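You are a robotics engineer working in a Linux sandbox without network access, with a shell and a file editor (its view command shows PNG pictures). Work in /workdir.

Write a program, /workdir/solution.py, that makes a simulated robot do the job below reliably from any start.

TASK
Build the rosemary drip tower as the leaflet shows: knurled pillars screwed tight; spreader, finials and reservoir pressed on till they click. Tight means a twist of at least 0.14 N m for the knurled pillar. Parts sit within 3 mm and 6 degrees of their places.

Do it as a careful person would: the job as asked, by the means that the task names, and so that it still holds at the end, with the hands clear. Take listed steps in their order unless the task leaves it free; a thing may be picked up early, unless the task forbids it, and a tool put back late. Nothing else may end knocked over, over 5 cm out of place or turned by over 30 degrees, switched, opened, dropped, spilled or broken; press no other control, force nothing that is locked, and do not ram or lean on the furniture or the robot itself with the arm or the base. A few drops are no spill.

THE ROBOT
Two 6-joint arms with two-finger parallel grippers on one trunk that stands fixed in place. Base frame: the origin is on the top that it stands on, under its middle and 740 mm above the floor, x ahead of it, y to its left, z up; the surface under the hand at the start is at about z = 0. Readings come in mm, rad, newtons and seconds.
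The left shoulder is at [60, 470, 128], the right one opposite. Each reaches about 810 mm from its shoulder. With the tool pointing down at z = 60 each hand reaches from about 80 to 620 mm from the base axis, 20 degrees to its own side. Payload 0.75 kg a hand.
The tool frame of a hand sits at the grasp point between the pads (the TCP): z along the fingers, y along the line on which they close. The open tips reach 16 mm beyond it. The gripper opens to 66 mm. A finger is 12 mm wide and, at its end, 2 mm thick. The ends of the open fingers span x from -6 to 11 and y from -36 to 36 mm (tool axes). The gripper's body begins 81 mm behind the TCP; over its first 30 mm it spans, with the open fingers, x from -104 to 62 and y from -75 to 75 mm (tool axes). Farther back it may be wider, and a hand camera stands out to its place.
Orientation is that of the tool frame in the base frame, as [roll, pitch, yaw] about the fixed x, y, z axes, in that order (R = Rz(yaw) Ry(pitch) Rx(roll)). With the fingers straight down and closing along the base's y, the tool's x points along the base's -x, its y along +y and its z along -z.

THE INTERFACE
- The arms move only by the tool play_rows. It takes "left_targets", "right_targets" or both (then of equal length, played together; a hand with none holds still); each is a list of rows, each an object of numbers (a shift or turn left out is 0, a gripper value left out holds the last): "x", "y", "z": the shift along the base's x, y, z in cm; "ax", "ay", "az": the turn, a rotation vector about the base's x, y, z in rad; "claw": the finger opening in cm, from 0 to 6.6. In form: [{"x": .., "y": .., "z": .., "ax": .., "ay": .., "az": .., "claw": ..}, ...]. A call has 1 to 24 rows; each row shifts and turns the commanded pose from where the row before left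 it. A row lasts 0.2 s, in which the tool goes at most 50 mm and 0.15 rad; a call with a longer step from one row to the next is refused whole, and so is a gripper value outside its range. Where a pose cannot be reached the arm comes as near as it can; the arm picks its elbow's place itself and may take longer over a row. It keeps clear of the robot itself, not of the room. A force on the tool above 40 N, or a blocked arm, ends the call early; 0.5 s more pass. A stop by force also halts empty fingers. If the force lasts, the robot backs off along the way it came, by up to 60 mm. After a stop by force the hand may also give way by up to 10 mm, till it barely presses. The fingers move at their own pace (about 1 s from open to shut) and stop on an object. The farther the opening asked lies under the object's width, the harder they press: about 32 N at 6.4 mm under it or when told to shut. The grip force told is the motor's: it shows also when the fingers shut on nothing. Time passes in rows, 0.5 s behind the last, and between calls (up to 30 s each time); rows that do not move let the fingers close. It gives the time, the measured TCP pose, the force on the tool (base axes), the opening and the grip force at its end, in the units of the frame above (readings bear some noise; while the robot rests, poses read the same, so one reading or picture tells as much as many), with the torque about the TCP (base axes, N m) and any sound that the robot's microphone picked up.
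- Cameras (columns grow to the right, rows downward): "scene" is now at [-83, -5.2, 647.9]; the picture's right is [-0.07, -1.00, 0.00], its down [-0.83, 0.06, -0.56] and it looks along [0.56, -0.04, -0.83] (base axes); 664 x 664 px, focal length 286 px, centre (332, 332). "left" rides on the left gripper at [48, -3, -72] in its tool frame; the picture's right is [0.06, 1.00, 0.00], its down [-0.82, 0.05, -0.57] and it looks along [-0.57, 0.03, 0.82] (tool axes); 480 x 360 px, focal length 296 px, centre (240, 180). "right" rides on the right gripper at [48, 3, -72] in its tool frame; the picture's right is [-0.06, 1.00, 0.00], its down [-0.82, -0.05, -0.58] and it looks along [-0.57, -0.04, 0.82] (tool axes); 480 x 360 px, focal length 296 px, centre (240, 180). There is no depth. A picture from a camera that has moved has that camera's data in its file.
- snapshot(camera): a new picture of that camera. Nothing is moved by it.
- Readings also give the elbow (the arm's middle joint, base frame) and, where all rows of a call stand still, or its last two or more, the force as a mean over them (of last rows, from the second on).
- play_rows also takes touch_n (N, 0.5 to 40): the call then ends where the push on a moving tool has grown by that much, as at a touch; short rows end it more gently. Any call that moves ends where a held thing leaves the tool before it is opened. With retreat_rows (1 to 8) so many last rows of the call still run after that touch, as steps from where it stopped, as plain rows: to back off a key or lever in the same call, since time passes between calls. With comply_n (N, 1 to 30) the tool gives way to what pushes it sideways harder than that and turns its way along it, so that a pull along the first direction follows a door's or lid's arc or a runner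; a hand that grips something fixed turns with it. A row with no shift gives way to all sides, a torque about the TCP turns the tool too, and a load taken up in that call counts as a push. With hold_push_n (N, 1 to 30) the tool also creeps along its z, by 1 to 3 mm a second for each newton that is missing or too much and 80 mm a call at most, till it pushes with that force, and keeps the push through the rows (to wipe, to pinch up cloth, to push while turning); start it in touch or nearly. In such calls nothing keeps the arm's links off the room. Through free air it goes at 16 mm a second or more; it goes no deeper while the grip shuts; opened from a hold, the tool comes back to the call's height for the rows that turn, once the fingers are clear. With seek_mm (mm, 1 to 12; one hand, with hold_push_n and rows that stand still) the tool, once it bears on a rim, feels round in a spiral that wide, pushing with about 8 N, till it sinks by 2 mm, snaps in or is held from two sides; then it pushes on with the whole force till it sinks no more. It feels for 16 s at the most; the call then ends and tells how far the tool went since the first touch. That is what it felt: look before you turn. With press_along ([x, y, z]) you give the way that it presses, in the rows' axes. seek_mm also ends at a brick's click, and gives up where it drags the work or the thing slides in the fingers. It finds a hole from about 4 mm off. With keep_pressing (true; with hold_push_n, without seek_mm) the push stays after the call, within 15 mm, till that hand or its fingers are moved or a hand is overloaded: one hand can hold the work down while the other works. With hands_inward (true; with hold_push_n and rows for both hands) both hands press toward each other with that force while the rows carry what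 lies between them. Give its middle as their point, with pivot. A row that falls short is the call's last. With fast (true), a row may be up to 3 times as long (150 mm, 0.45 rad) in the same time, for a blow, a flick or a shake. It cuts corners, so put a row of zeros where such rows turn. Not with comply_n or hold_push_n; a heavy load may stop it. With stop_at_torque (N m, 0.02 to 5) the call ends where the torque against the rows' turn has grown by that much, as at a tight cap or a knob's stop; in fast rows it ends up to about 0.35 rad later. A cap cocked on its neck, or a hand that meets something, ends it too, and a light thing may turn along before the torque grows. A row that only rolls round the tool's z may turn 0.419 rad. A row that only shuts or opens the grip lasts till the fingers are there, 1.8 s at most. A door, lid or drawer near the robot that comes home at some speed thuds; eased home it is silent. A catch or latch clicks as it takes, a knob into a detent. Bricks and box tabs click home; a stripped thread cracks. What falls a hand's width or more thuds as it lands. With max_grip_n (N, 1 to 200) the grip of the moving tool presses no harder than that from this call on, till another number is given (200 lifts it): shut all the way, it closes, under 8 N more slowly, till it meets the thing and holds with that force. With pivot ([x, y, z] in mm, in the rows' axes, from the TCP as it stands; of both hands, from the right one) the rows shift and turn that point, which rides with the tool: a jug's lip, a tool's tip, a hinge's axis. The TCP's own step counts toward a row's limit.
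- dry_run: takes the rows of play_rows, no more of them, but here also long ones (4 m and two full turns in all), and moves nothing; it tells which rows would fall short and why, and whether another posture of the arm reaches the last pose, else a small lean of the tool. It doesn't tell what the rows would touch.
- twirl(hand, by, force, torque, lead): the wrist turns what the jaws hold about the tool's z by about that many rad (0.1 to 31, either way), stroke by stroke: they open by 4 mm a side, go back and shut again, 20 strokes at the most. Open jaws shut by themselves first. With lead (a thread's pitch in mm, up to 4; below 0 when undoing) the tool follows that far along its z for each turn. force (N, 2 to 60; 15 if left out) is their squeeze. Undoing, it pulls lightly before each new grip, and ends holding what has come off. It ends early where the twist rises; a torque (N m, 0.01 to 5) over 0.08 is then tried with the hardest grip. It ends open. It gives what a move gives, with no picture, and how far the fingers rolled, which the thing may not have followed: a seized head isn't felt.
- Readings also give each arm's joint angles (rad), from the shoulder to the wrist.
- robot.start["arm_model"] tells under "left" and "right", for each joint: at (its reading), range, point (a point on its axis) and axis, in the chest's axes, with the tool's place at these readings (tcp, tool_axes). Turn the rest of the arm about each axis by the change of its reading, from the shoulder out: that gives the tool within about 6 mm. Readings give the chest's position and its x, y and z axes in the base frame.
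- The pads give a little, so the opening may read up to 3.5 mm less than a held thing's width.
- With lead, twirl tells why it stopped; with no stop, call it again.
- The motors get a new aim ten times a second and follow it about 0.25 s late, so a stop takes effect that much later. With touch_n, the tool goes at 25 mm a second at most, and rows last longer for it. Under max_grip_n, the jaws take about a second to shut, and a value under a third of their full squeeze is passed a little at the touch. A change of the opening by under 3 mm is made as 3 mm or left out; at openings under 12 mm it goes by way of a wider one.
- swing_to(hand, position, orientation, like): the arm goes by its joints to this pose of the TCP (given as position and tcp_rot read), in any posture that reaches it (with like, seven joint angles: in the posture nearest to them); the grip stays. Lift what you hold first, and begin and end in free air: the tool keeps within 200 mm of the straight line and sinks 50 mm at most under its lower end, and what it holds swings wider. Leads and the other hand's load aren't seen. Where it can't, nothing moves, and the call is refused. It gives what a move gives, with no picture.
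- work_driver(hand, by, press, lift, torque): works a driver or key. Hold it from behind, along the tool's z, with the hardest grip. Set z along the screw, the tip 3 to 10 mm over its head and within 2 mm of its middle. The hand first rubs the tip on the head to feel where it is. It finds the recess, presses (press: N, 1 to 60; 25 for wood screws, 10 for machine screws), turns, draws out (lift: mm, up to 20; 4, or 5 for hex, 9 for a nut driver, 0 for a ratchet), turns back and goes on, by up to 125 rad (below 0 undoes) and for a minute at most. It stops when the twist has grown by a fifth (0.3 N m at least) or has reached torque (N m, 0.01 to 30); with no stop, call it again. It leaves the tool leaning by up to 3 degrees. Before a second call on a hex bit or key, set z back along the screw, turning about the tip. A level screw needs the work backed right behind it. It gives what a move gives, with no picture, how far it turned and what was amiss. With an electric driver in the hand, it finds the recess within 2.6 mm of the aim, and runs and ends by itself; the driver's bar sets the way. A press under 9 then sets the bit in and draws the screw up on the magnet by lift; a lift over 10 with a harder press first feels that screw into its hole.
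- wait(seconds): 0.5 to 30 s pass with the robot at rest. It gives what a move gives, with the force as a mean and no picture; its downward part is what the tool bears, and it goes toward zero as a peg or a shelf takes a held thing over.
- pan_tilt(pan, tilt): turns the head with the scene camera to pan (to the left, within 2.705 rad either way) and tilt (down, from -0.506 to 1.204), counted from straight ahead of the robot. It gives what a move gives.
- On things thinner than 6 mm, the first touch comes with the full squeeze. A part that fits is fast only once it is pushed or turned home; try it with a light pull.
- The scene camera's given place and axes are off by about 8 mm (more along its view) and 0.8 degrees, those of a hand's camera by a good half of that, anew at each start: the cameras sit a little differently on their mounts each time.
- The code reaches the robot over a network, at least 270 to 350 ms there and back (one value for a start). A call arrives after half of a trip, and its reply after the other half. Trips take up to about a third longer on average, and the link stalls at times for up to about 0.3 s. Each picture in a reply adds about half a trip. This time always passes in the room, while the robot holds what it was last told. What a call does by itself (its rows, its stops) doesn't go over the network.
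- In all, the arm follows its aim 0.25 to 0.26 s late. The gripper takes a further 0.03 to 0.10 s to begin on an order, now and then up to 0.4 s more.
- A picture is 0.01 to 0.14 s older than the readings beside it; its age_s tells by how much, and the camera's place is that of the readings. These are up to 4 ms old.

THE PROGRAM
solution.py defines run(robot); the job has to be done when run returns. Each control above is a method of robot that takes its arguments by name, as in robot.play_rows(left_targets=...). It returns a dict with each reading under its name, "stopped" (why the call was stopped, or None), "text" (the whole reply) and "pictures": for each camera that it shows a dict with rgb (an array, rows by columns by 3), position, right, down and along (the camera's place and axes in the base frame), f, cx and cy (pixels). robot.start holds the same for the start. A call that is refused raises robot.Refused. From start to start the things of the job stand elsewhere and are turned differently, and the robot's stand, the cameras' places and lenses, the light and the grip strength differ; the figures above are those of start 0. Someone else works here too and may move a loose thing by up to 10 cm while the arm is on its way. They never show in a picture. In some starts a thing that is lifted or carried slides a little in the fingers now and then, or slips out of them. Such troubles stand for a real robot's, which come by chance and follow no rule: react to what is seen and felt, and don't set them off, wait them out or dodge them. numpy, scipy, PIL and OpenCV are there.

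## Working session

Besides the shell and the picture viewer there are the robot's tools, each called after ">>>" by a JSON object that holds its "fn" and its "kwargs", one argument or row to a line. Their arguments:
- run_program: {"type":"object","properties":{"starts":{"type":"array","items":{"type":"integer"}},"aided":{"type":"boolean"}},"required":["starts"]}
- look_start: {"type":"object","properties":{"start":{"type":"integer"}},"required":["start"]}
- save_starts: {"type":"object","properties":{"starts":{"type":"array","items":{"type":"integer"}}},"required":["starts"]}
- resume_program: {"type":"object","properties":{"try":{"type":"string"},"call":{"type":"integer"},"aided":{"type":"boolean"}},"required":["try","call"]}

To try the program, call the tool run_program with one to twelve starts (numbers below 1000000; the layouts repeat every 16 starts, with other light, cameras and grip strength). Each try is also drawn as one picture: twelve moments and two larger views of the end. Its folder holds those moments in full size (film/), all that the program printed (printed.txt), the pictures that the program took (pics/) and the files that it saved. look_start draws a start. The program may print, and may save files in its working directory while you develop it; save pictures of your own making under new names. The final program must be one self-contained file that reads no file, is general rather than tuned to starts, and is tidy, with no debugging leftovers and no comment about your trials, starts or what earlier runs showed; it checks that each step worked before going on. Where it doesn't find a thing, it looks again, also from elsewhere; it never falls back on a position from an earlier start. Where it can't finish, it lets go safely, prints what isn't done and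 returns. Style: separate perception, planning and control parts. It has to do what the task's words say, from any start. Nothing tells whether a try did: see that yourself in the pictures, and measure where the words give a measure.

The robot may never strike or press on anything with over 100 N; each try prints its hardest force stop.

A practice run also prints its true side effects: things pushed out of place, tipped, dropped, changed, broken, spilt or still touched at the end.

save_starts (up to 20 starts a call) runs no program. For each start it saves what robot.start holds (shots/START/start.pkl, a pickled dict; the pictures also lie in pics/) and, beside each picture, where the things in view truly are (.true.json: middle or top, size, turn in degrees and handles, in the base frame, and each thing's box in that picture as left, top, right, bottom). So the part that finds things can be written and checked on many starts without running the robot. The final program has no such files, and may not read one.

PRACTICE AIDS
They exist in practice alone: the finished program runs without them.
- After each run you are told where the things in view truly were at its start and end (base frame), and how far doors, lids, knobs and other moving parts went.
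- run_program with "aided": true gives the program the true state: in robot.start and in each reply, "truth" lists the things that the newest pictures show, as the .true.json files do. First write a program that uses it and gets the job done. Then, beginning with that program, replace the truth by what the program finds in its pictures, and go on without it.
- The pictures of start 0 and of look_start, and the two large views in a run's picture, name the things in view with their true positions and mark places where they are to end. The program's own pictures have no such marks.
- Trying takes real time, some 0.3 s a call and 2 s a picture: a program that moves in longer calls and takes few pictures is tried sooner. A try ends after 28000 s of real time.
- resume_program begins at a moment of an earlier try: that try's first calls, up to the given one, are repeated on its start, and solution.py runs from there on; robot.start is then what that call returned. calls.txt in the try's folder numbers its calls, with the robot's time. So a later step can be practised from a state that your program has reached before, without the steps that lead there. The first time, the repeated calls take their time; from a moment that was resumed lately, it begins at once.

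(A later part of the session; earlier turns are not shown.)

```bash
cd /workdir && cat src/j_job.py
```

```text
class Arms(dict):
    """Both arms by their side; one works at a time."""

    @property
    def clicks(self):
        return sum(arm.clicks for arm in self.values())

    def park(self, but=None):
        for side, arm in self.items():
            if side != but and np.linalg.norm(difference(rest_pose(side), arm.hand.pose)) > 40:
                arm.travel(rest_pose(side))

    def call_on(self, side):
        self.park(but=side)
        return self[side]


# ======================================================================================
# Control: taking the cameras to where they can see
# ======================================================================================

SURVEY_NEAR = [(inward * DEG, 260, 200, -25 * DEG) for inward in (-15, 22, 60, 97)]
SURVEY_FAR = [(inward * DEG, 390, 210, -10 * DEG) for inward in (82, 62, 42, 22, 2, -16)]
SECOND_SURVEY = [*[(inward * DEG, 290, 180, -8 * DEG, 65 * DEG) for inward in range(-30, 90, 28)],
                 *[(inward * DEG, 450, 160, 0, -40 * DEG) for inward in range(75, -10, -16)]]
BASE_VIEWS = [(0, -10 * DEG, 300), (50 * DEG, 5 * DEG, 230), (-50 * DEG, 5 * DEG, 230), (0, 32 * DEG, 270)]
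CLOSE_VIEWS = [(-55 * DEG, 8 * DEG, 170), (0, -12 * DEG, 170), (55 * DEG, 8 * DEG, 170)]


class Scout:
    def __init__(self, arms, sight):
        self.arms, self.sight, self.world = arms, sight, sight.world

    def pictures_from(self, side, views):
        """Yields a picture from each view, taken higher up where something is in the way."""
        arm = self.arms.call_on(side)
        for view in views:
            try:
                arm.travel(clear_view(Room(self.world, arm.hand, FULLY_OPEN), view))
                if arm.hand.opening < FULLY_OPEN - 6:
                    arm.open_to(FULLY_OPEN)
                yield self.sight.take(side)
            except (Mishap, Impossible) as trouble:
                print(f"A view is left out: {trouble}.")

    def each_picture_of(self, point, views):
        side = min(SIDES, key=lambda side: abs(flat_distance(point, SHOULDER[side]) - 380))
        lowest = max([45] + [body.shape.height for body in self.world.bodies if body.lost]) + 35
        return self.pictures_from(side, [view_of(side, point, *view, lowest) for view in views])

    def pictures_of(self, point, views):
        pictures = list(self.each_picture_of(point, views))
        self.sight.review(pictures)
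        return pictures

    def sweep(self, views):
        pictures = [picture for side in SIDES for picture in self.pictures_from(side, [sweep_view(side, *v) for v in views])]
        self.arms.park()
        pictures.append(self.sight.take("scene"))
        self.sight.review(pictures)
        return pictures

    def overview(self):
        """A picture of the scene that shows the base, for which the head turns if need be."""
        self.arms.park()
        for pan, tilt in ((0, 1.1), (0.4, 0.9), (-0.4, 0.9), (0, 0.8)):
            picture = self.sight.take("scene")
            if base := self.sight.find_base(picture):
                return picture, base
            self.sight.turn_head(pan, tilt)
        raise Impossible("the tower's base is nowhere to be seen")

    def survey(self):
        """Finds the base and the parts, and learns the arms' errors on the way."""
        overview, base = self.overview()
        leaflet = self.sight.find_leaflet(overview)
        close, wide = [], []
        for side in SIDES:
            wide += self.pictures_from(side, [sweep_view(side, *view) for view in SURVEY_NEAR])
            close += self.pictures_from(side, [view_of(side, base.middle, *view, 150) for view in BASE_VIEWS])
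            wide += self.pictures_from(side, [sweep_view(side, *view) for view in SURVEY_FAR])
        pictures = [*close, *wide, overview]
        self.sight.review(pictures)
        if leaflet:
            self.sight.track(overview, leaflet)
        self.sight.take_stock(pictures)
        self.clear_doubts(pictures)
        return base

    def floors(self, kind):
        tops = [body.pose[2, 3] + body.shape.solids[0].high[2] for body in self.world.present()
                if body.root.kind == "base" and not body.shape.round]
        return list(dict.fromkeys([HOLDER_HEIGHTS.get(kind, 2), 2, *tops]))

    def inspect(self, body, point):
        """Takes a close look whether a lost body is near the point, and how it stands or lies."""
        pictures = self.pictures_of(point, BASE_VIEWS if body.shape.reach > 60 else CLOSE_VIEWS)
        floors = [floor for floor in self.floors(body.kind) if abs(point[2] - floor) < 70]
        found = self.sight.find(pictures, body.kind, floors, True, point) if pictures else []
        say("   inspect", body.kind, point, *[f"{s.middle} {tilt_of(s.pose) / DEG:.0f} {s.support:.2f}" for s in found[:2]])
        if found and found[0].support > SEEN - 0.06:
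            self.world.put(body, *self.sight.settled(found[0]))
            self.sight.review(pictures, [body])
        return not body.lost

    def search(self, body, earlier):
        """Looks for a lost body ever farther afield."""
        rounds = (lambda: earlier or self.pictures_of(body.middle * [1, 1, 0], BASE_VIEWS[:3]),
                  lambda: self.sweep(SECOND_SURVEY), lambda: self.sweep(SURVEY_NEAR + SURVEY_FAR))
        for pictures in rounds:
            for sighting in self.sight.find(pictures(), body.kind, self.floors(body.kind), toppled=True)[:3]:
                if sighting.support > FAINT and self.inspect(body, sighting.middle):
                    return
        print(f"The {body.kind} is nowhere to be seen.")

    def clear_doubts(self, earlier=None):
        for body in self.world.bodies:
            if body.doubtful:
                body.lost, body.doubtful = True, False
                self.inspect(body, body.middle)
        for body in self.world.bodies:
            if body.lost:
                self.search(body, earlier)


# ======================================================================================
# Control: taking a part and fitting it
# ======================================================================================

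TIGHT, TAPS = 0.17, 16


class Fitter:
    """One arm at work, guided by its camera."""

    def __init__(self, arm, sight):
        self.arm, self.hand, self.sight, self.world = arm, arm.hand, sight, sight.world

    def expect(self, body, *slacks):
        """Brings the body's pose up to date from a new picture, which has to show it."""
        match = self.sight.look(self.arm.side, body, *slacks)
        if match and match.support < GONE:
            body.doubtful = not body.carrier
            raise Mishap(f"the {body.kind} is not where it should be")

    def pick(self, body, carry):
        arm, grip = self.arm, inverse(body.pose) @ carry.pick
        arm.travel(backed(carry.pick, STAND_OFF))
        arm.open_to(carry.grip.opening)
        self.expect(body, PART_SLID)
        arm.glide(backed(body.pose @ grip, 28))
        self.expect(body, PART_SLID)
        arm.glide(backed(body.pose @ grip, 4), 6)
        arm.settle(body.pose @ grip, 1.0)
        arm.open_to(0)
        say("  width", self.hand.opening, carry.grip.width, arm.miss(body.pose @ grip))
        if not -4.5 < self.hand.opening - carry.grip.width < 2.5:
            body.doubtful = True
            raise Mishap(f"the fingers did not shut on the {body.kind}")
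        self.world.grasp(body, self.hand)
        arm.load = body
        arm.glide(raised(self.hand.pose, PICK_LIFT), 7)
        self.expect(body, ASKEW, FAR_ASKEW)

    def place(self, seat):
        arm, body, step = self.arm, self.arm.load, seat.step
        room = Room(self.world, self.hand, arm.release_opening, but=[body])
        cost, tool = best_stop(room, seat.pose @ spins(body.kind) @ inverse(body.local), seat.clearing, 35)
        spin = inverse(seat.pose) @ tool @ body.local
        say("  place cost", round(cost, 1), self.hand.readings_for(tool))

        def goal():
            return seat.pose @ spin @ inverse(body.local)

        arm.travel(raised(goal(), seat.clearing + 12))
        self.expect(body, ASKEW, FAR_ASKEW)
        arm.glide(raised(goal(), seat.clearing))
        arm.glide(raised(goal(), step.depth + 7), 8)
        self.insert(goal, seat)
        arm.let_go()
        self.world.put(body, seat.pose @ spin, SEATED, seat.carrier)
        self.world.loosen(body.root, JOSTLED)

    def insert(self, goal, seat):
        """Lowers the part onto its host; where it lands on a rim, it lifts it and tries a little aside."""
        arm, level, guess = self.arm, seat.step.depth - 1, Guess(np.zeros(3))
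        for _ in range(TAPS):
            self.expect(arm.load, ASKEW, FAR_ASKEW)
            line = shifted(goal(), guess.best())
            arm.settle(raised(line, level + 3.5), 0.5, 1.0)
            reached = guess.best() + arm.lower(line)
            say("    tap", guess.best()[:2], reached)
            if reached[2] < min(0.4 * seat.step.depth, 4):
                return
            if reached[2] < level - 2:
                guess = Guess(guess.best())
            guess.missed(reached)
            level = reached[2]
            arm.glide(raised(self.hand.pose, 4))
            self.world.loosen(seat.carrier.root, JOSTLED / 12)
        raise Mishap(f"the {arm.load.kind} does not go in")

    def set_down(self, tool):
        """Leaves the part on the table, going by feel."""
        arm, body = self.arm, self.arm.load
        arm.travel(raised(tool, PICK_LIFT))
        arm.glide(raised(tool, 12), 6)
        arm.lower(raised(tool, -1))
        body.doubtful = True
        arm.let_go()

    def withdraw(self):
        """Gets the hand clear and empty after a mishap."""
        arm, body = self.arm, self.arm.load
        if body and self.hand.opening > 3:
            arm.glide(raised(self.hand.pose, 55 * (self.hand.pose[2, 3] < 330)), 5)
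            self.set_down(plan_set_down(self.world, self.hand, body))
        else:
            if body:
                body.lost = True
            arm.let_go()

    def press(self, body, tool):
        """Sets the fingertips on a seated part and pushes ever harder till it clicks."""
        arm, clicks = self.arm, self.arm.clicks
        arm.travel(raised(body.pose @ tool, 22))
        self.sight.look(arm.side, body)
        arm.open_to(PRESSES[body.kind][0])
        arm.settle(raised(body.pose @ tool, 10))
        arm.lower(raised(body.pose @ tool, -5))
        touching = self.hand.pose
        for force in range(6, 34, 3):
            if arm.clicks > clicks or np.linalg.norm(arm.miss(touching)) > 7:
                break
            arm.bear(touching, force)
            say("   press", force, arm.miss(body.pose @ tool), arm.reply[f"{arm.side}_wrist_force"], self.hand.opening)
        arm.bear(self.hand.pose, 0)
        arm.glide(raised(touching, 22), 8)
        arm.open_to(FULLY_OPEN)
        self.world.loosen(body.root, JOSTLED)

    def screw(self, pillar, grip):
        """Turns a pillar stroke by stroke, bearing on it so that the base stays, till the twist stops two strokes."""
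        arm, hand, stops = self.arm, self.hand, 0
        arm.travel(backed(pillar.pose @ grip, STAND_OFF + 10))
        arm.open_to(40)
        for _ in range(9):
            self.sight.look(arm.side, pillar)
            arm.settle(upright(pillar.pose) @ grip, 0.8, 2)
            line, start = hand.pose, hand.q[5]
            arm.open_to(0)
            arm.bear(line, 12)
            stops = (stops + 1) * arm.twist(0.9 if stops else 2.8 - start, TIGHT)
            say("  stroke", round(hand.q[5] - start, 2), arm.miss(line), arm.reply[f"{arm.side}_torque"], arm.reply[f"{arm.side}_wrist_force"])
            pillar.local[2, 3] = max(pillar.local[2, 3] - THREAD_PITCH * (hand.q[5] - start) / (2 * np.pi), BASE_TOP)
            arm.bear(hand.pose, 0)
            arm.open_to(40)
            self.world.loosen(pillar.root, JOSTLED)
            if stops == 2:
                return arm.glide(backed(hand.pose, 60), 10)
            arm.roll(start - hand.q[5])
        raise Mishap("the pillar does not get tight")


# ======================================================================================
# The job
# ======================================================================================


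ATTEMPTS = 6


class Job:
    def __init__(self, robot):
        self.robot, self.world = robot, World()
        self.sight = Sight(robot, self.world)
        self.arms = Arms({side: Arm(robot, self.world, hand) for side, hand in self.world.hands.items()})
        self.scout = Scout(self.arms, self.sight)
        self.at_work = Fitter(self.arms["left"], self.sight)
        self.tower, self.studs = {}, None

    def seat(self, step, number):
        hosts = self.tower[step.host]
        if step.count > len(hosts):
            return Seat(step, hosts, self.studs[number])
        return Seat(step, hosts if step.count < len(hosts) else [hosts[number]])

    def fitter(self, hand):
        self.at_work = Fitter(self.arms.call_on(hand.side), self.sight)
        return self.at_work

    def insist(self, action, *arguments):
        """Does an action; after a mishap it clears the hand, looks what has become of things and tries again."""
        mishap = None
        for _ in range(ATTEMPTS):
            try:
                if mishap:
                    self.at_work.withdraw()
                self.scout.clear_doubts()
                return action(*arguments)
            except Mishap as trouble:
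                mishap = trouble
                print(f"Trying again: {mishap}.")
        raise Impossible(str(mishap))

    def fetch(self, seat, shunned):
        """Picks up a part for the seat. One that no hand can take straight there is first moved to a handier spot."""
        loose = [body for body in self.world.all_of(seat.step.kind) if not body.carrier and not body.lost]
        plans = [(carry, body) for body in loose
                 if (carry := plan_carry(self.world, body, body.pose, seat.pose, seat.clearing, shunned))]
        detours = plans or [(carry, body) for body in loose if (carry := plan_stopover(self.world, body, seat, shunned))]
        if not detours:
            raise Impossible(f"no {seat.step.kind} can be {'reached' if loose else 'found'}")
        carry, body = min(detours, key=lambda plan: plan[0].cost)
        say(body.kind, carry.hand.side, round(180 - tilt_of(carry.place) / DEG), "cost", round(carry.cost, 1), bool(plans))
        shunned.append((carry.hand.side, carry.pick))
        self.fitter(carry.hand).pick(body, carry)
        if not plans:
            self.at_work.set_down(carry.place)
            raise Mishap(f"the {body.kind} had to be moved first")
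        return body

    def bring(self, seat, shunned):
        body = self.fetch(seat, shunned)
        self.at_work.place(seat)
        if not self.is_seated(body, seat):
            self.world.hand_over(body, None)
            raise Mishap(f"the {body.kind} does not sit right")
        return body

    def is_seated(self, body, seat):
        """Whether the pictures leave a part in its seat; a first doubt is checked from other sides."""
        matches = [self.sight.look(self.at_work.arm.side, body, ASKEW)]
        say("  seated", difference(body.pose, seat.pose)[:3], round(tilt_of(body.pose) / DEG, 1))
        if not (seat.holds(body) and matches[0] and matches[0].support > GONE):
            for picture in self.scout.each_picture_of(body.middle, CLOSE_VIEWS):
                matches.append(self.sight.study(picture, body, ASKEW, FAR_ASKEW))
            say("  seated?", difference(body.pose, seat.pose)[:3], round(tilt_of(body.pose) / DEG, 1))
        supports = [match.support for match in matches if match]
        body.doubtful = max(supports, default=1) < GONE
        return seat.holds(body) and not body.doubtful

    def click_home(self, body, clicks):
        if self.arms.clicks == clicks:
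            hand, tool = plan_press(self.world, body)
            say("  press with", hand.side, round(180 - tilt_of(tool) / DEG))
            self.fitter(hand).press(body, tool)
        if self.arms.clicks == clicks:
            raise Mishap(f"the {body.kind} did not click")

    def screw_home(self, pillar):
        hand, grip = plan_twist(self.world, pillar)
        self.fitter(hand).screw(pillar, grip)

    def fit(self, step, number):
        clicks = self.arms.clicks
        body = self.insist(self.bring, self.seat(step, number), [])
        if step.fit == "screw":
            self.insist(self.screw_home, body)
        if step.fit == "click":
            self.insist(self.click_home, body, clicks)
        self.tower.setdefault(step.kind, []).append(body)

    def build(self):
        if not self.tower:
            base = self.scout.survey()
            self.tower["base"], pillar = [base], self.world.all_of("knurled pillar")[0]
            self.studs = sorted((-SPAN, SPAN), key=lambda x: -flat_distance(apply(base.pose, (x, 0, 0)), pillar.middle))
        for step in STEPS:
            for number in range(step.count):
                self.fit(step, number)
        self.arms.park()


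def run(robot):
    Job(robot).build()
```

```bash
cd /workdir && cat src/h_plan.py src/i_control.py
```

```text
# ======================================================================================
# Planning: free room, routes and grips
# ======================================================================================

# The point between the pads, in the tool frame, that a held part's axis passes through.
PINCH, FINGERTIPS = np.array([3.3, 0, 11]), np.array([3.3, 0, 16])
CAMERA, GAZE = np.array([48.0, 0, -72]), np.array([-0.574, 0, 0.818])
# A finger's cross sections: z, least and greatest x, inner and outer y.
FINGER_SECTIONS = np.array([(-72, -22, 22, 7, 27), (-56, -27, 27, 7, 27), (-30, -19, 20, 4, 23),
                            (-5, -9, 12.5, 1, 12), (16, -1.6, 8.3, 0, 2)])
# Balls (x, y, z, radius) around the gripper's rail, camera, bracket and motor.
GRIPPER_BALLS = np.array([*[(x, y, -90, 21) for x in (-6, 6) for y in range(-60, 61, 20)], (50, 0, -75, 20),
                          (36, 0, -100, 24), (-50, 0, -118, 28), (-80, -6, -115, 28), (-80, 6, -115, 28),
                          (-70, 0, -142, 28), *[(0, 0, z, 38) for z in (-125, -160, -200)]], float)
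BULKIER = {"leaflet": Shape(Slab("paper", (-5, -218, 0), (160, 218, 305))),
           "pole": Shape(rod("grey", 58, 0, 80), rod("grey", 42, 80, 660))}
WALL_BEHIND_LEAFLET = 175
AMPLE, ROUTE_MARGIN, STAND_OFF = 40.0, 22.0, 55.0


class Impossible(Exception):
    """There is no way to do a step."""


@functools.cache
def hand_balls(opening):
    balls = []
    for z in (16, 13, 9, 4, -2, -9, -17, -26, -36, -47, -59):
        low, high, inner, outer = (np.interp(z, FINGER_SECTIONS[:, 0], column) for column in FINGER_SECTIONS.T[1:])
        section = [(0, inner), (0.5, inner), (1, inner), (0.25, outer), (0.75, outer)]
        balls += [(low + share * (high - low), sign * (y + opening / 2), z, (16 - z) / 16)
                  for share, y in section for sign in (-1, 1)]
    return np.vstack([balls, GRIPPER_BALLS])


@functools.cache
def part_balls(kind):
    shape = SHAPES[kind]
    axes = [np.linspace(low + 3, high - 3, int((high - low) / 11) + 2) for low, high in zip(shape.low, shape.high)]
    grid = np.array(list(itertools.product(*axes)))
    distance = shape.distance(grid)
    return np.c_[grid, 0 * distance + 5][abs(distance + 2) < 6]


def forearm_points(frames):
    return frames[..., 2, None, :3, 3] + np.linspace(0, FOREARM, 7)[:, None] * frames[..., 2, None, :3, 2]


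def rest_pose(side):
    return pose((300, SHOULDER[side][1], 280), FINGERS_DOWN)


class Room:
    """Tells how near a hand, with what it carries, comes to the things around it while the other arm rests."""

    def __init__(self, world, hand, opening, load=None, but=()):
        self.hand, self.balls = hand, hand_balls(round(opening))
        if load:
            extra = part_balls(load.kind)
            self.balls = np.vstack([self.balls, np.c_[apply(load.local, extra[:, :3]), extra[:, 3]]])
        self.things = [(BULKIER.get(body.kind, body.shape), inverse(body.pose))
                       for body in world.present() if body is not load and body not in but]
        self.wall = min([body.pose[0, 3] + WALL_BEHIND_LEAFLET for body in world.all_of("leaflet")], default=np.inf)
        other, = set(SIDES) - {hand.side}
        frames = link_frames(other, joints_for(other, rest_pose(other)))
        self.other_arm = np.vstack([forearm_points(frames), apply(frames[-1], [-30 * UP, -110 * UP])])

    def gaps(self, postures):
        """A row for each posture: the gaps to the table, to the wall, to the other arm and to each thing."""
        frames = self.hand.frames_at(postures)
        tools = frames[:, -1] @ self.hand.flange
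        points = self.balls[:, :3] @ np.swapaxes(tools[:, :3, :3], 1, 2) + tools[:, None, :3, 3]
        points = np.concatenate([points, forearm_points(frames)], 1)
        radii = np.broadcast_to(np.r_[self.balls[:, 3], [40] * 7], points.shape[:2])
        bulky = radii[0] > 20
        apart = np.linalg.norm(points[:, bulky, None] - self.other_arm, axis=-1).min(2) - radii[:, bulky] - 90
        columns = [(points[..., 2] - radii).min(1), (self.wall - points[..., 0] - radii).min(1), apart.min(1)]
        for shape, back in self.things:
            local = apply(back, points)
            near = np.all(abs(local - shape.middle) < shape.high - shape.middle + AMPLE + radii[..., None], -1)
            gap = np.full(near.shape, AMPLE)
            if near.any():
                gap[near] = shape.distance(local[near]) - radii[near]
            columns.append(gap.min(1))
        return np.minimum(np.transpose(columns), AMPLE)


def sweep(side, a, b):
    """Roughly how far the hand's farthest point goes between two postures."""
    step = difference(forward(side, a), forward(side, b))
    return np.linalg.norm(step[:3]) + 110 * max(np.linalg.norm(step[3:]), abs(a - b).max())


def detours(side, q, top):
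    """Postures above the given one, and above it but drawn in toward the shoulder."""
    T = forward(side, q)
    inward = unit((SHOULDER[side] - T[:3, 3]) * [1, 1, 0])
    heights = {max(height, T[2, 3]) for height in (top, 130, 190, 260, 340, 400)}
    poses = np.array([shifted(T, inward * draw + UP * (height - T[2, 3])) for height in heights for draw in (0, 90, 220)])
    return np.clip(joints_for(side, poses), JOINT_LOW + 0.1, JOINT_HIGH - 0.05)


def plan_route(room, start, goal):
    """Postures that lead to the goal with a margin to all things, which may narrow toward both ends."""
    side, ends = room.hand.side, np.array([start, goal])
    places, end_gaps = forward(side, ends)[:, :3, 3], room.gaps(ends)
    nodes = [np.vstack([q, detours(side, q, places[:, 2].max())]) for q in ends]

    @functools.cache
    def shortfall(*leg):
        a, b = (nodes[end][k] for end, k in leg)
        postures = np.linspace(a, b, int(sweep(side, a, b) / 22) + 2)
        away = np.linalg.norm(forward(side, postures)[:, None, :3, 3] - places, axis=2)
        wanted = np.minimum((end_gaps - 2 + 0.12 * away[..., None]).min(1), ROUTE_MARGIN)
        return (wanted - room.gaps(postures)).max()

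    def length(pair):
        way = np.array([start, nodes[0][pair[0]], nodes[1][pair[1]], goal])
        return np.linalg.norm(np.diff(way, axis=0) * [4, 4, 3, 2, 2, 1], axis=1).sum() + 0.01 * sum(pair)

    pairs = sorted(itertools.product(*(range(len(group)) for group in nodes)), key=length)
    for allowed in (0, 6, 13):
        for i, j in pairs:
            if all(shortfall(*leg) <= allowed for leg in (((0, 0), (0, i)), ((1, j), (1, 0)), ((0, i), (1, j)))):
                return [nodes[0][i]] * (i > 0) + [nodes[1][j]] * (j > 0) + [goal]
    raise Impossible(f"the {side} hand finds no free way")


def backed(T, distance):
    return T @ pose(-UP * distance)


def strain(q):
    """A cost for postures near the joints' limits or with a twisted wrist; infinite beyond the limits."""
    nearness = np.maximum(1 - leeway(q) / [0.2, 0.1, 0.4, 0.2, 0.4, 0.3], 0) ** 2 * [2, 2, 3, 2, 1.5, 2]
    return np.where(leeway(q).min(-1) > 0, nearness.sum(-1) + 0.4 * q[..., 3] ** 2 + 0.15 * q[..., 5] ** 2, np.inf)


def best_stop(room, tools, lift, stand_off=STAND_OFF):
    """The cost and the pose of the best tool pose that the hand can leave both backward and upward."""
    ways = np.stack([tools, *[backed(tools, stand_off * share) for share in (0.4, 1)], tools, tools], 1)
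    ways[:, 3:, 2, 3] += lift * np.array([0.4, 1])
    postures = room.hand.readings_for(ways)
    costs = np.where(np.ptp(postures, axis=1).max(1) < 1.0, strain(postures).max(1), np.inf)
    fit = np.isfinite(costs)
    if fit.any():
        gaps = room.gaps(postures[fit].reshape(-1, 6)).reshape(fit.sum(), ways.shape[1], -1).min(1)
        costs[fit] += np.where(gaps.min(1) > 0.4, 8 * (np.maximum(1 - gaps / 20, 0) ** 2).sum(1), np.inf)
    return costs.min(), tools[costs.argmin()]


def spins(kind):
    """The turns of a part that leave it looking the same."""
    return np.array([pose(R=rot_z(a * DEG)) for a in range(0, 360, 15 if SHAPES[kind].round else 180)])


@dataclass
class Grip:
    """The tool's pose in the frame of the part that it holds."""
    tool: np.ndarray
    width: float
    cost: float

    @property
    def opening(self):
        return min(self.width + 18, FULLY_OPEN)


def reaching_down(along, lowest, slant):
    """The tool's pose, in a part's frame, in which the fingertips reach down to the given height."""
    return pose((along, 0, lowest + 5 * (abs(np.sin(slant)) + np.cos(slant))), hand_axes(0, slant)) @ pose(-PINCH)


@functools.cache
def grips(kind):
    """The ways to hold a part, the handiest first: upright, near its middle, with its foot in the camera's view."""
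    found = []
    for (width, along, lowest), degrees in itertools.product(HOLDS[kind], (-75, -50, -30, -15, 0, 12, 24, 33, 41, 48, 55, 75)):
        tool = reaching_down(along, lowest, degrees * DEG)
        foot = apply(inverse(tool), (along, 0, 0)) - CAMERA
        unseen = np.clip(12 - np.arctan2(-foot[0], foot[2]) / DEG, 0, 15) / 5
        found.append(Grip(tool, width, ((degrees - 8) / 26) ** 2 + (along / 27) ** 2 + unseen))
    return sorted(found, key=lambda grip: grip.cost)


@dataclass
class Carry:
    """A hand, its grip, and the tool's poses where it takes a part and where it sets it down."""
    hand: Hand
    grip: Grip
    pick: np.ndarray
    place: np.ndarray
    cost: float


PICK_LIFT = 35.0


def plan_carry(world, body, start, seat, lift, shunned=()):
    """The best way to take a part from the start to the seat in one hand, or None. Shunned picks are left out."""
    best, limit = None, np.inf
    for grip, hand in itertools.product(grips(body.kind), world.hands.values()):
        if grip.cost >= limit:
            break
        room = Room(world, hand, grip.opening, but=[body])
        picks = start @ spins(body.kind) @ grip.tool
        picks = picks[[not any(side == hand.side and np.linalg.norm(difference(T, bad) * np.repeat([0.01, 1], 3)) < 0.3
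                               for side, bad in shunned) for T in picks]]
        pick_cost, pick = best_stop(room, picks, PICK_LIFT) if len(picks) else (np.inf, None)
        if grip.cost + pick_cost < limit:
            place_cost, place = best_stop(room, seat @ spins(body.kind) @ grip.tool, lift, 35)
            if grip.cost + pick_cost + place_cost < limit:
                limit = grip.cost + pick_cost + place_cost
                best = Carry(hand, grip, pick, place, limit)
    return best


def free_spots(world, body):
    """A few places on the table, spread out in front of the robot, where a part has room to stand."""
    spots = np.array(list(itertools.product(range(100, 480, 20), range(-400, 401, 20), [0.0])))
    room = np.min([BULKIER.get(other.kind, other.shape).distance(apply(inverse(other.pose), spots + 5 * UP))
                   for other in world.present() if other is not body], 0) - body.shape.radius
    chosen = []
    for k in np.argsort(abs(spots[:, 1]) / 12 - np.minimum(room, 45)):
        if room[k] > 8 and all(flat_distance(spots[k], spot) > 110 for spot in chosen):
            chosen.append(spots[k])
    return chosen[:6]


def laid_at(spot, body, R):
    """The pose in which a part that is turned that way touches the table at the spot."""
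    lowest = min((solid.corners @ R[2]).min() for solid in body.shape.solids)
    return pose(spot - R @ body.shape.middle * [1, 1, 0] - UP * lowest, R)


def plan_stopover(world, body, seat, shunned):
    """A carry to a free spot from which the part can be taken on to its seat, or None."""
    ways = [rot_z(a * DEG) for a in ((0,) if body.shape.round else (0, 90))]
    ways += [rot_z(a * DEG) @ body.pose[:3, :3] for a in range(0, 360, 60) if tilt_of(body.pose) > 30 * DEG]
    for R, spot in itertools.product(ways, free_spots(world, body)):
        stop = laid_at(spot, body, R)
        carry = plan_carry(world, body, body.pose, stop, PICK_LIFT, shunned)
        if carry and plan_carry(world, body, stop, seat.pose, seat.clearing):
            return carry


def plan_set_down(world, hand, body):
    """A pose in which a hand can leave its part on the table: standing if that can be done, else lying."""
    room, spots = Room(world, hand, min(hand.opening + 18, FULLY_OPEN), but=[body]), free_spots(world, body)
    for R in (np.eye(3), FINGERS_DOWN @ body.local[:3, :3]):
        stops = np.array([laid_at(spot, body, rot_z(a * DEG) @ R) for spot in spots for a in range(0, 360, 30)])
        for rise in (0, 4, 10):
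            cost, tool = best_stop(room, pose(UP * rise) @ stops @ inverse(body.local), PICK_LIFT)
            if cost < np.inf:
                return tool
    raise Impossible(f"there is no place to set the {body.kind} down")


class Seat:
    """Where a step's part belongs: on one host, or midway on two."""

    def __init__(self, step, hosts, along=0.0):
        self.step, self.hosts, self.along = step, hosts, along
        self.carrier = hosts[0] if len(hosts) == 1 else hosts[0].root
        self.clearing = step.depth + step.lead_in + 15

    @property
    def pose(self):
        mouths = [apply(host.pose, (self.along, 0, self.step.height + self.step.depth)) for host in self.hosts]
        return pose(np.mean(mouths, 0) - UP * self.step.depth, rot_z(heading_of(mouths[-1] - mouths[0])))

    def holds(self, body):
        x, y, z = (body.pose - self.pose)[:3, 3]
        return np.hypot(x, y) < 3.5 and z < 2.2 and tilt_of(body.pose) < 4.5 * DEG


class Guess:
    """Where, around its expected place, an opening may still be after the tries that missed it."""

    CELL, CATCH = 0.25, 0.8
    OFFSETS = np.moveaxis(np.mgrid[-20:21, -20:21], 0, -1) * CELL

    def __init__(self, likeliest):
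        self.chance = (1 + ((self.OFFSETS - likeliest[:2]) ** 2).sum(2) / 3) ** -2

    def missed(self, offset):
        self.chance *= 1 - 0.85 * np.exp(-((self.OFFSETS - offset[:2]) ** 2).sum(2) / (2 * self.CATCH ** 2))

    def best(self):
        caught = ndimage.gaussian_filter(self.chance, self.CATCH / self.CELL, mode="constant")
        return np.r_[self.OFFSETS.reshape(-1, 2)[caught.argmax()], 0]


def plan_twist(world, pillar):
    """The hand that best stands upright over a pillar, and its pose in the pillar's frame with the wrist wound back."""
    options = []
    for hand in world.hands.values():
        q = hand.readings_for(pose(apply(pillar.pose, UP * (HOLDS[pillar.kind][0][2] + 16)), FINGERS_DOWN))
        options.append((strain(q * [1, 1, 1, 1, 1, 0]), hand, inverse(pillar.pose) @ hand.pose_at(np.r_[q[:5], -2.6])))
    cost, hand, grip = min(options, key=lambda option: option[0])
    if cost == np.inf:
        raise Impossible("no hand can stand over the pillar")
    return hand, grip


def plan_press(world, body):
    """The hand that best sets its fingertips on a part, and its pose then in the part's frame."""
    opening, height = PRESSES[body.kind]
    options = []
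    for hand, degrees in itertools.product(world.hands.values(), range(0, 41, 8)):
        tips = pose(UP * height, hand_axes(0, degrees * DEG)) @ pose(-FINGERTIPS)
        cost, tool = best_stop(Room(world, hand, opening, but=[body, body.carrier]), body.pose @ spins(body.kind) @ tips, 22, 22)
        options.append((cost + (degrees / 14) ** 2, hand, inverse(body.pose) @ tool))
    cost, hand, tool = min(options, key=lambda option: option[0])
    if cost == np.inf:
        raise Impossible(f"no hand can press on the {body.kind}")
    return hand, tool


def sweep_view(side, inward, distance, height, slant, turn=0):
    """A pose on an arc around the shoulder; angles count from straight ahead toward the other arm."""
    place = SHOULDER[side] * [1, 1, 0] + rot_z(INWARD[side] * inward) @ [distance, 0, height]
    return pose(place, hand_axes(INWARD[side] * (inward + turn), slant))


def clear_view(room, T):
    """The pose, or the lowest one above it, in which the hand is well clear of all things."""
    side = room.hand.side
    postures = joints_for(side, np.array([raised(T, rise) for rise in range(0, 240, 30)]))
    postures = np.clip(postures, JOINT_LOW + 0.15, JOINT_HIGH - 0.05)
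    for q in postures[room.gaps(postures).min(1) > ROUTE_MARGIN / 2]:
        return room.hand.pose_at(q)
    raise Impossible("there is no room for the camera")


def view_of(side, point, inward, slant, distance, lowest):
    """A pose within reach whose camera looks at the point as nearly from the given side and distance as it can."""
    axes = hand_axes(bearing(side, point) + INWARD[side] * inward, slant)
    T = pose(point, axes) @ pose(-CAMERA - GAZE * distance)
    q = joints_for(side, raised(T, max(lowest - T[2, 3], 0)))
    return forward(side, np.clip(q, JOINT_LOW + 0.15, JOINT_HIGH - 0.05))


# ======================================================================================
# Control: moving soft arms with friction in their joints
# ======================================================================================

# How stiff each joint is, in N mm / rad.
STIFFNESS = np.array([43, 265, 240, 15, 45, 10]) * 1000.0
ROW_NAMES, ROW_UNITS = ("x", "y", "z", "ax", "ay", "az"), np.repeat([0.1, 1], 3)


class Mishap(Exception):
    """Something went otherwise than planned; the step may be tried again."""


def sag(q):
    """How far each joint's aim has to lie from a posture for the arm to bear its own weight there."""
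    hand = np.sin(q[1] + q[2] + q[4] * np.cos(q[3]))
    forearm = np.sin(q[1] + q[2])
    elbow = 9 * forearm + 3 * hand
    return -np.array([0, 15.5 * np.sin(q[1] + 0.2) + elbow, elbow, 0, 4.3 * hand, 0]) / 1000


def band(q):
    """How far each joint's aim can lead before friction lets the joint follow."""
    return np.array([3.2, 3.9, 7.5, 2.8, 3.7, 2.8]) / 1000 + np.eye(6)[1] * 0.6 * abs(sag(q))


def ahead(q, move):
    """The aim that makes the joints end a move at the posture q."""
    return q + np.clip(2 * move, -0.8 * band(q), 0.8 * band(q))


class Arm:
    """Moves one hand. Its lead is how far the joints' aims lie ahead of their readings, apart from the sag."""

    def __init__(self, robot, world, hand):
        self.robot, self.world, self.hand, self.side = robot, world, hand, hand.side
        self.lead, self.load, self.clicks = np.zeros(6), None, 0
        self.note(robot.start)

    def note(self, reply):
        self.reply = reply
        self.clicks += any(sound in str(reply.get("heard")) for sound in ("click", "snap"))
        for side, hand in self.world.hands.items():
            self.world.move_hand(hand, joints_for(side, read_pose(reply, side)))
            hand.opening = reply[f"{side}_width"]

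    def play(self, aims, **options):
        """Takes the joints' aims through the given postures, a row for each."""
        poses = forward(self.side, [q + sag(q) for q in (self.hand.q + self.lead, *aims)])
        rows = [dict(zip(ROW_NAMES, difference(b, a) * ROW_UNITS)) for a, b in zip(poses, poses[1:])]
        for first in range(0, len(rows), 24):
            self.send(rows[first:first + 24], aims[:first + 24][-1], **options)

    def send(self, rows, aim, **options):
        try:
            self.note(self.robot.play_rows(**{f"{self.side}_targets": rows}, **options))
        except self.robot.Refused as refusal:
            raise Mishap(str(refusal)) from refusal
        trouble = self.reply["stopped"] or next((why for name, why in self.reply.items() if "out of reach" in name), None)
        self.lead = np.zeros(6) if trouble else aim - self.hand.q
        if trouble:
            raise Mishap(trouble)

    def open_to(self, opening):
        self.send([{"claw": opening / 10}], self.hand.q + self.lead)

    @property
    def release_opening(self):
        return min(self.hand.opening + 18, FULLY_OPEN)

    def let_go(self):
        """Stops pushing, opens the fingers and draws them back."""
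        if self.load:
            self.world.hand_over(self.load, None)
        self.load = None
        self.bear(self.hand.pose, 0)
        self.open_to(self.release_opening)
        self.glide(backed(self.hand.pose, 35), 8)

    def follow(self, postures):
        """Goes through free air, where a joint that has moved must lead by about its band."""
        before = [self.hand.q, *postures]
        self.play([ahead(q, q - last) for q, last in zip(postures, before)])
        moved, limit = self.hand.q - before[-2], band(self.hand.q)
        self.lead += 0.4 * (abs(moved) > 0.003) * (np.sign(moved) * 0.9 * limit - self.lead)
        self.lead += 0.5 * (np.clip(self.lead, -limit, limit) - self.lead)

    def travel(self, T):
        """Goes to a pose by a planned route, easing in and out of each leg."""
        room = Room(self.world, self.hand, self.hand.opening, self.load)
        corners = [self.hand.q, *plan_route(room, self.hand.q, self.hand.readings_for(T))]
        postures = []
        for a, b in zip(corners, corners[1:]):
            for count in itertools.count(2):
                leg = a + np.outer(np.cumsum([0, 0.5, *[1] * (count - 2), 0.5]) / (count - 1), b - a)
                poses = forward(self.side, leg)
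                steps = np.array([difference(*pair) for pair in zip(poses, poses[1:])]).reshape(-1, 2, 3)
                if np.all(np.linalg.norm(steps, axis=2) < [34, 0.115]):
                    break
            postures.extend(leg[1:])
        self.follow(postures)

    def glide(self, T, stride=15):
        """Goes to a pose in a straight line."""
        step = difference(T, self.hand.pose)
        count = int(max(np.linalg.norm(step[:3]) / stride, np.linalg.norm(step[3:]) / 0.08)) + 1
        self.follow([self.hand.readings_for(nudged(self.hand.pose, step * (k + 1) / count)) for k in range(count)])

    def miss(self, goal):
        """How far the held part's foot, or else the point between the pads, is from where the goal would put it."""
        tip = self.load.local[:3, 3] if self.load else PINCH
        return apply(self.hand.pose, tip) - apply(goal, tip)

    def height_above(self, goal):
        return self.miss(goal)[2]

    def settle(self, goal, aside=0.6, height=1.0):
        """Steps to the goal again and again till the hand rests about that near to it."""
        for allowance in np.linspace(1, 1.8, 10):
            x, y, z = self.miss(goal)
            turn = np.linalg.norm(difference(goal, self.hand.pose)[3:])
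            if max(np.hypot(x, y) / aside, abs(z) / height, turn / 0.012) < allowance:
                break
            self.glide(goal, 8)

    def lower(self, goal):
        """Feeds straight down to the goal, or till something bears the hand; gives its miss when it last sank."""
        lowest, stalls = self.miss(goal), 0
        trace = []  # dev
        while lowest[2] > 0 and stalls < 4:
            q, give = self.hand.readings_for(raised(goal, max(lowest[2] - 2, -1))), self.give(0.8 * stalls)
            self.play([ahead(q, q + give - self.hand.q) + give])
            trace.append("%.1f,%.1f,%.1f" % tuple(self.miss(goal)))  # dev
            lowest, stalls = (self.miss(goal), 0) if self.height_above(goal) < lowest[2] - 0.6 else (lowest, stalls + 1)
        say("      lower", *trace)
        return lowest

    def give(self, force):
        """How far the joints give under a downward push of the pads."""
        return jacobian(self.hand.frames_at(self.hand.q), apply(self.hand.pose, PINCH))[2] * -force / STIFFNESS

    def bear(self, goal, force):
        """Pushes straight down with a force, on the upright line through the goal."""
        here, give = self.hand.readings_for(raised(goal, self.height_above(goal))), self.give(force)
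        first, last = self.hand.q + self.lead, ahead(here, give) + give
        self.play(np.linspace(first, last, 3 + int(abs(last - first).max() / 0.02))[1:])

    def roll(self, angle, **options):
        """Turns the last joint alone."""
        aim = self.hand.q + self.lead
        self.play(np.linspace(aim, aim + np.eye(6)[5] * angle, int(abs(angle) / 0.14) + 2)[1:], **options)

    def twist(self, angle, torque):
        """Rolls the hand, and tells whether the torque stopped it."""
        try:
            self.roll(angle, stop_at_torque=torque)
        except Mishap as stop:
            if "torque" not in str(stop):
                raise
            return True
        return False
```

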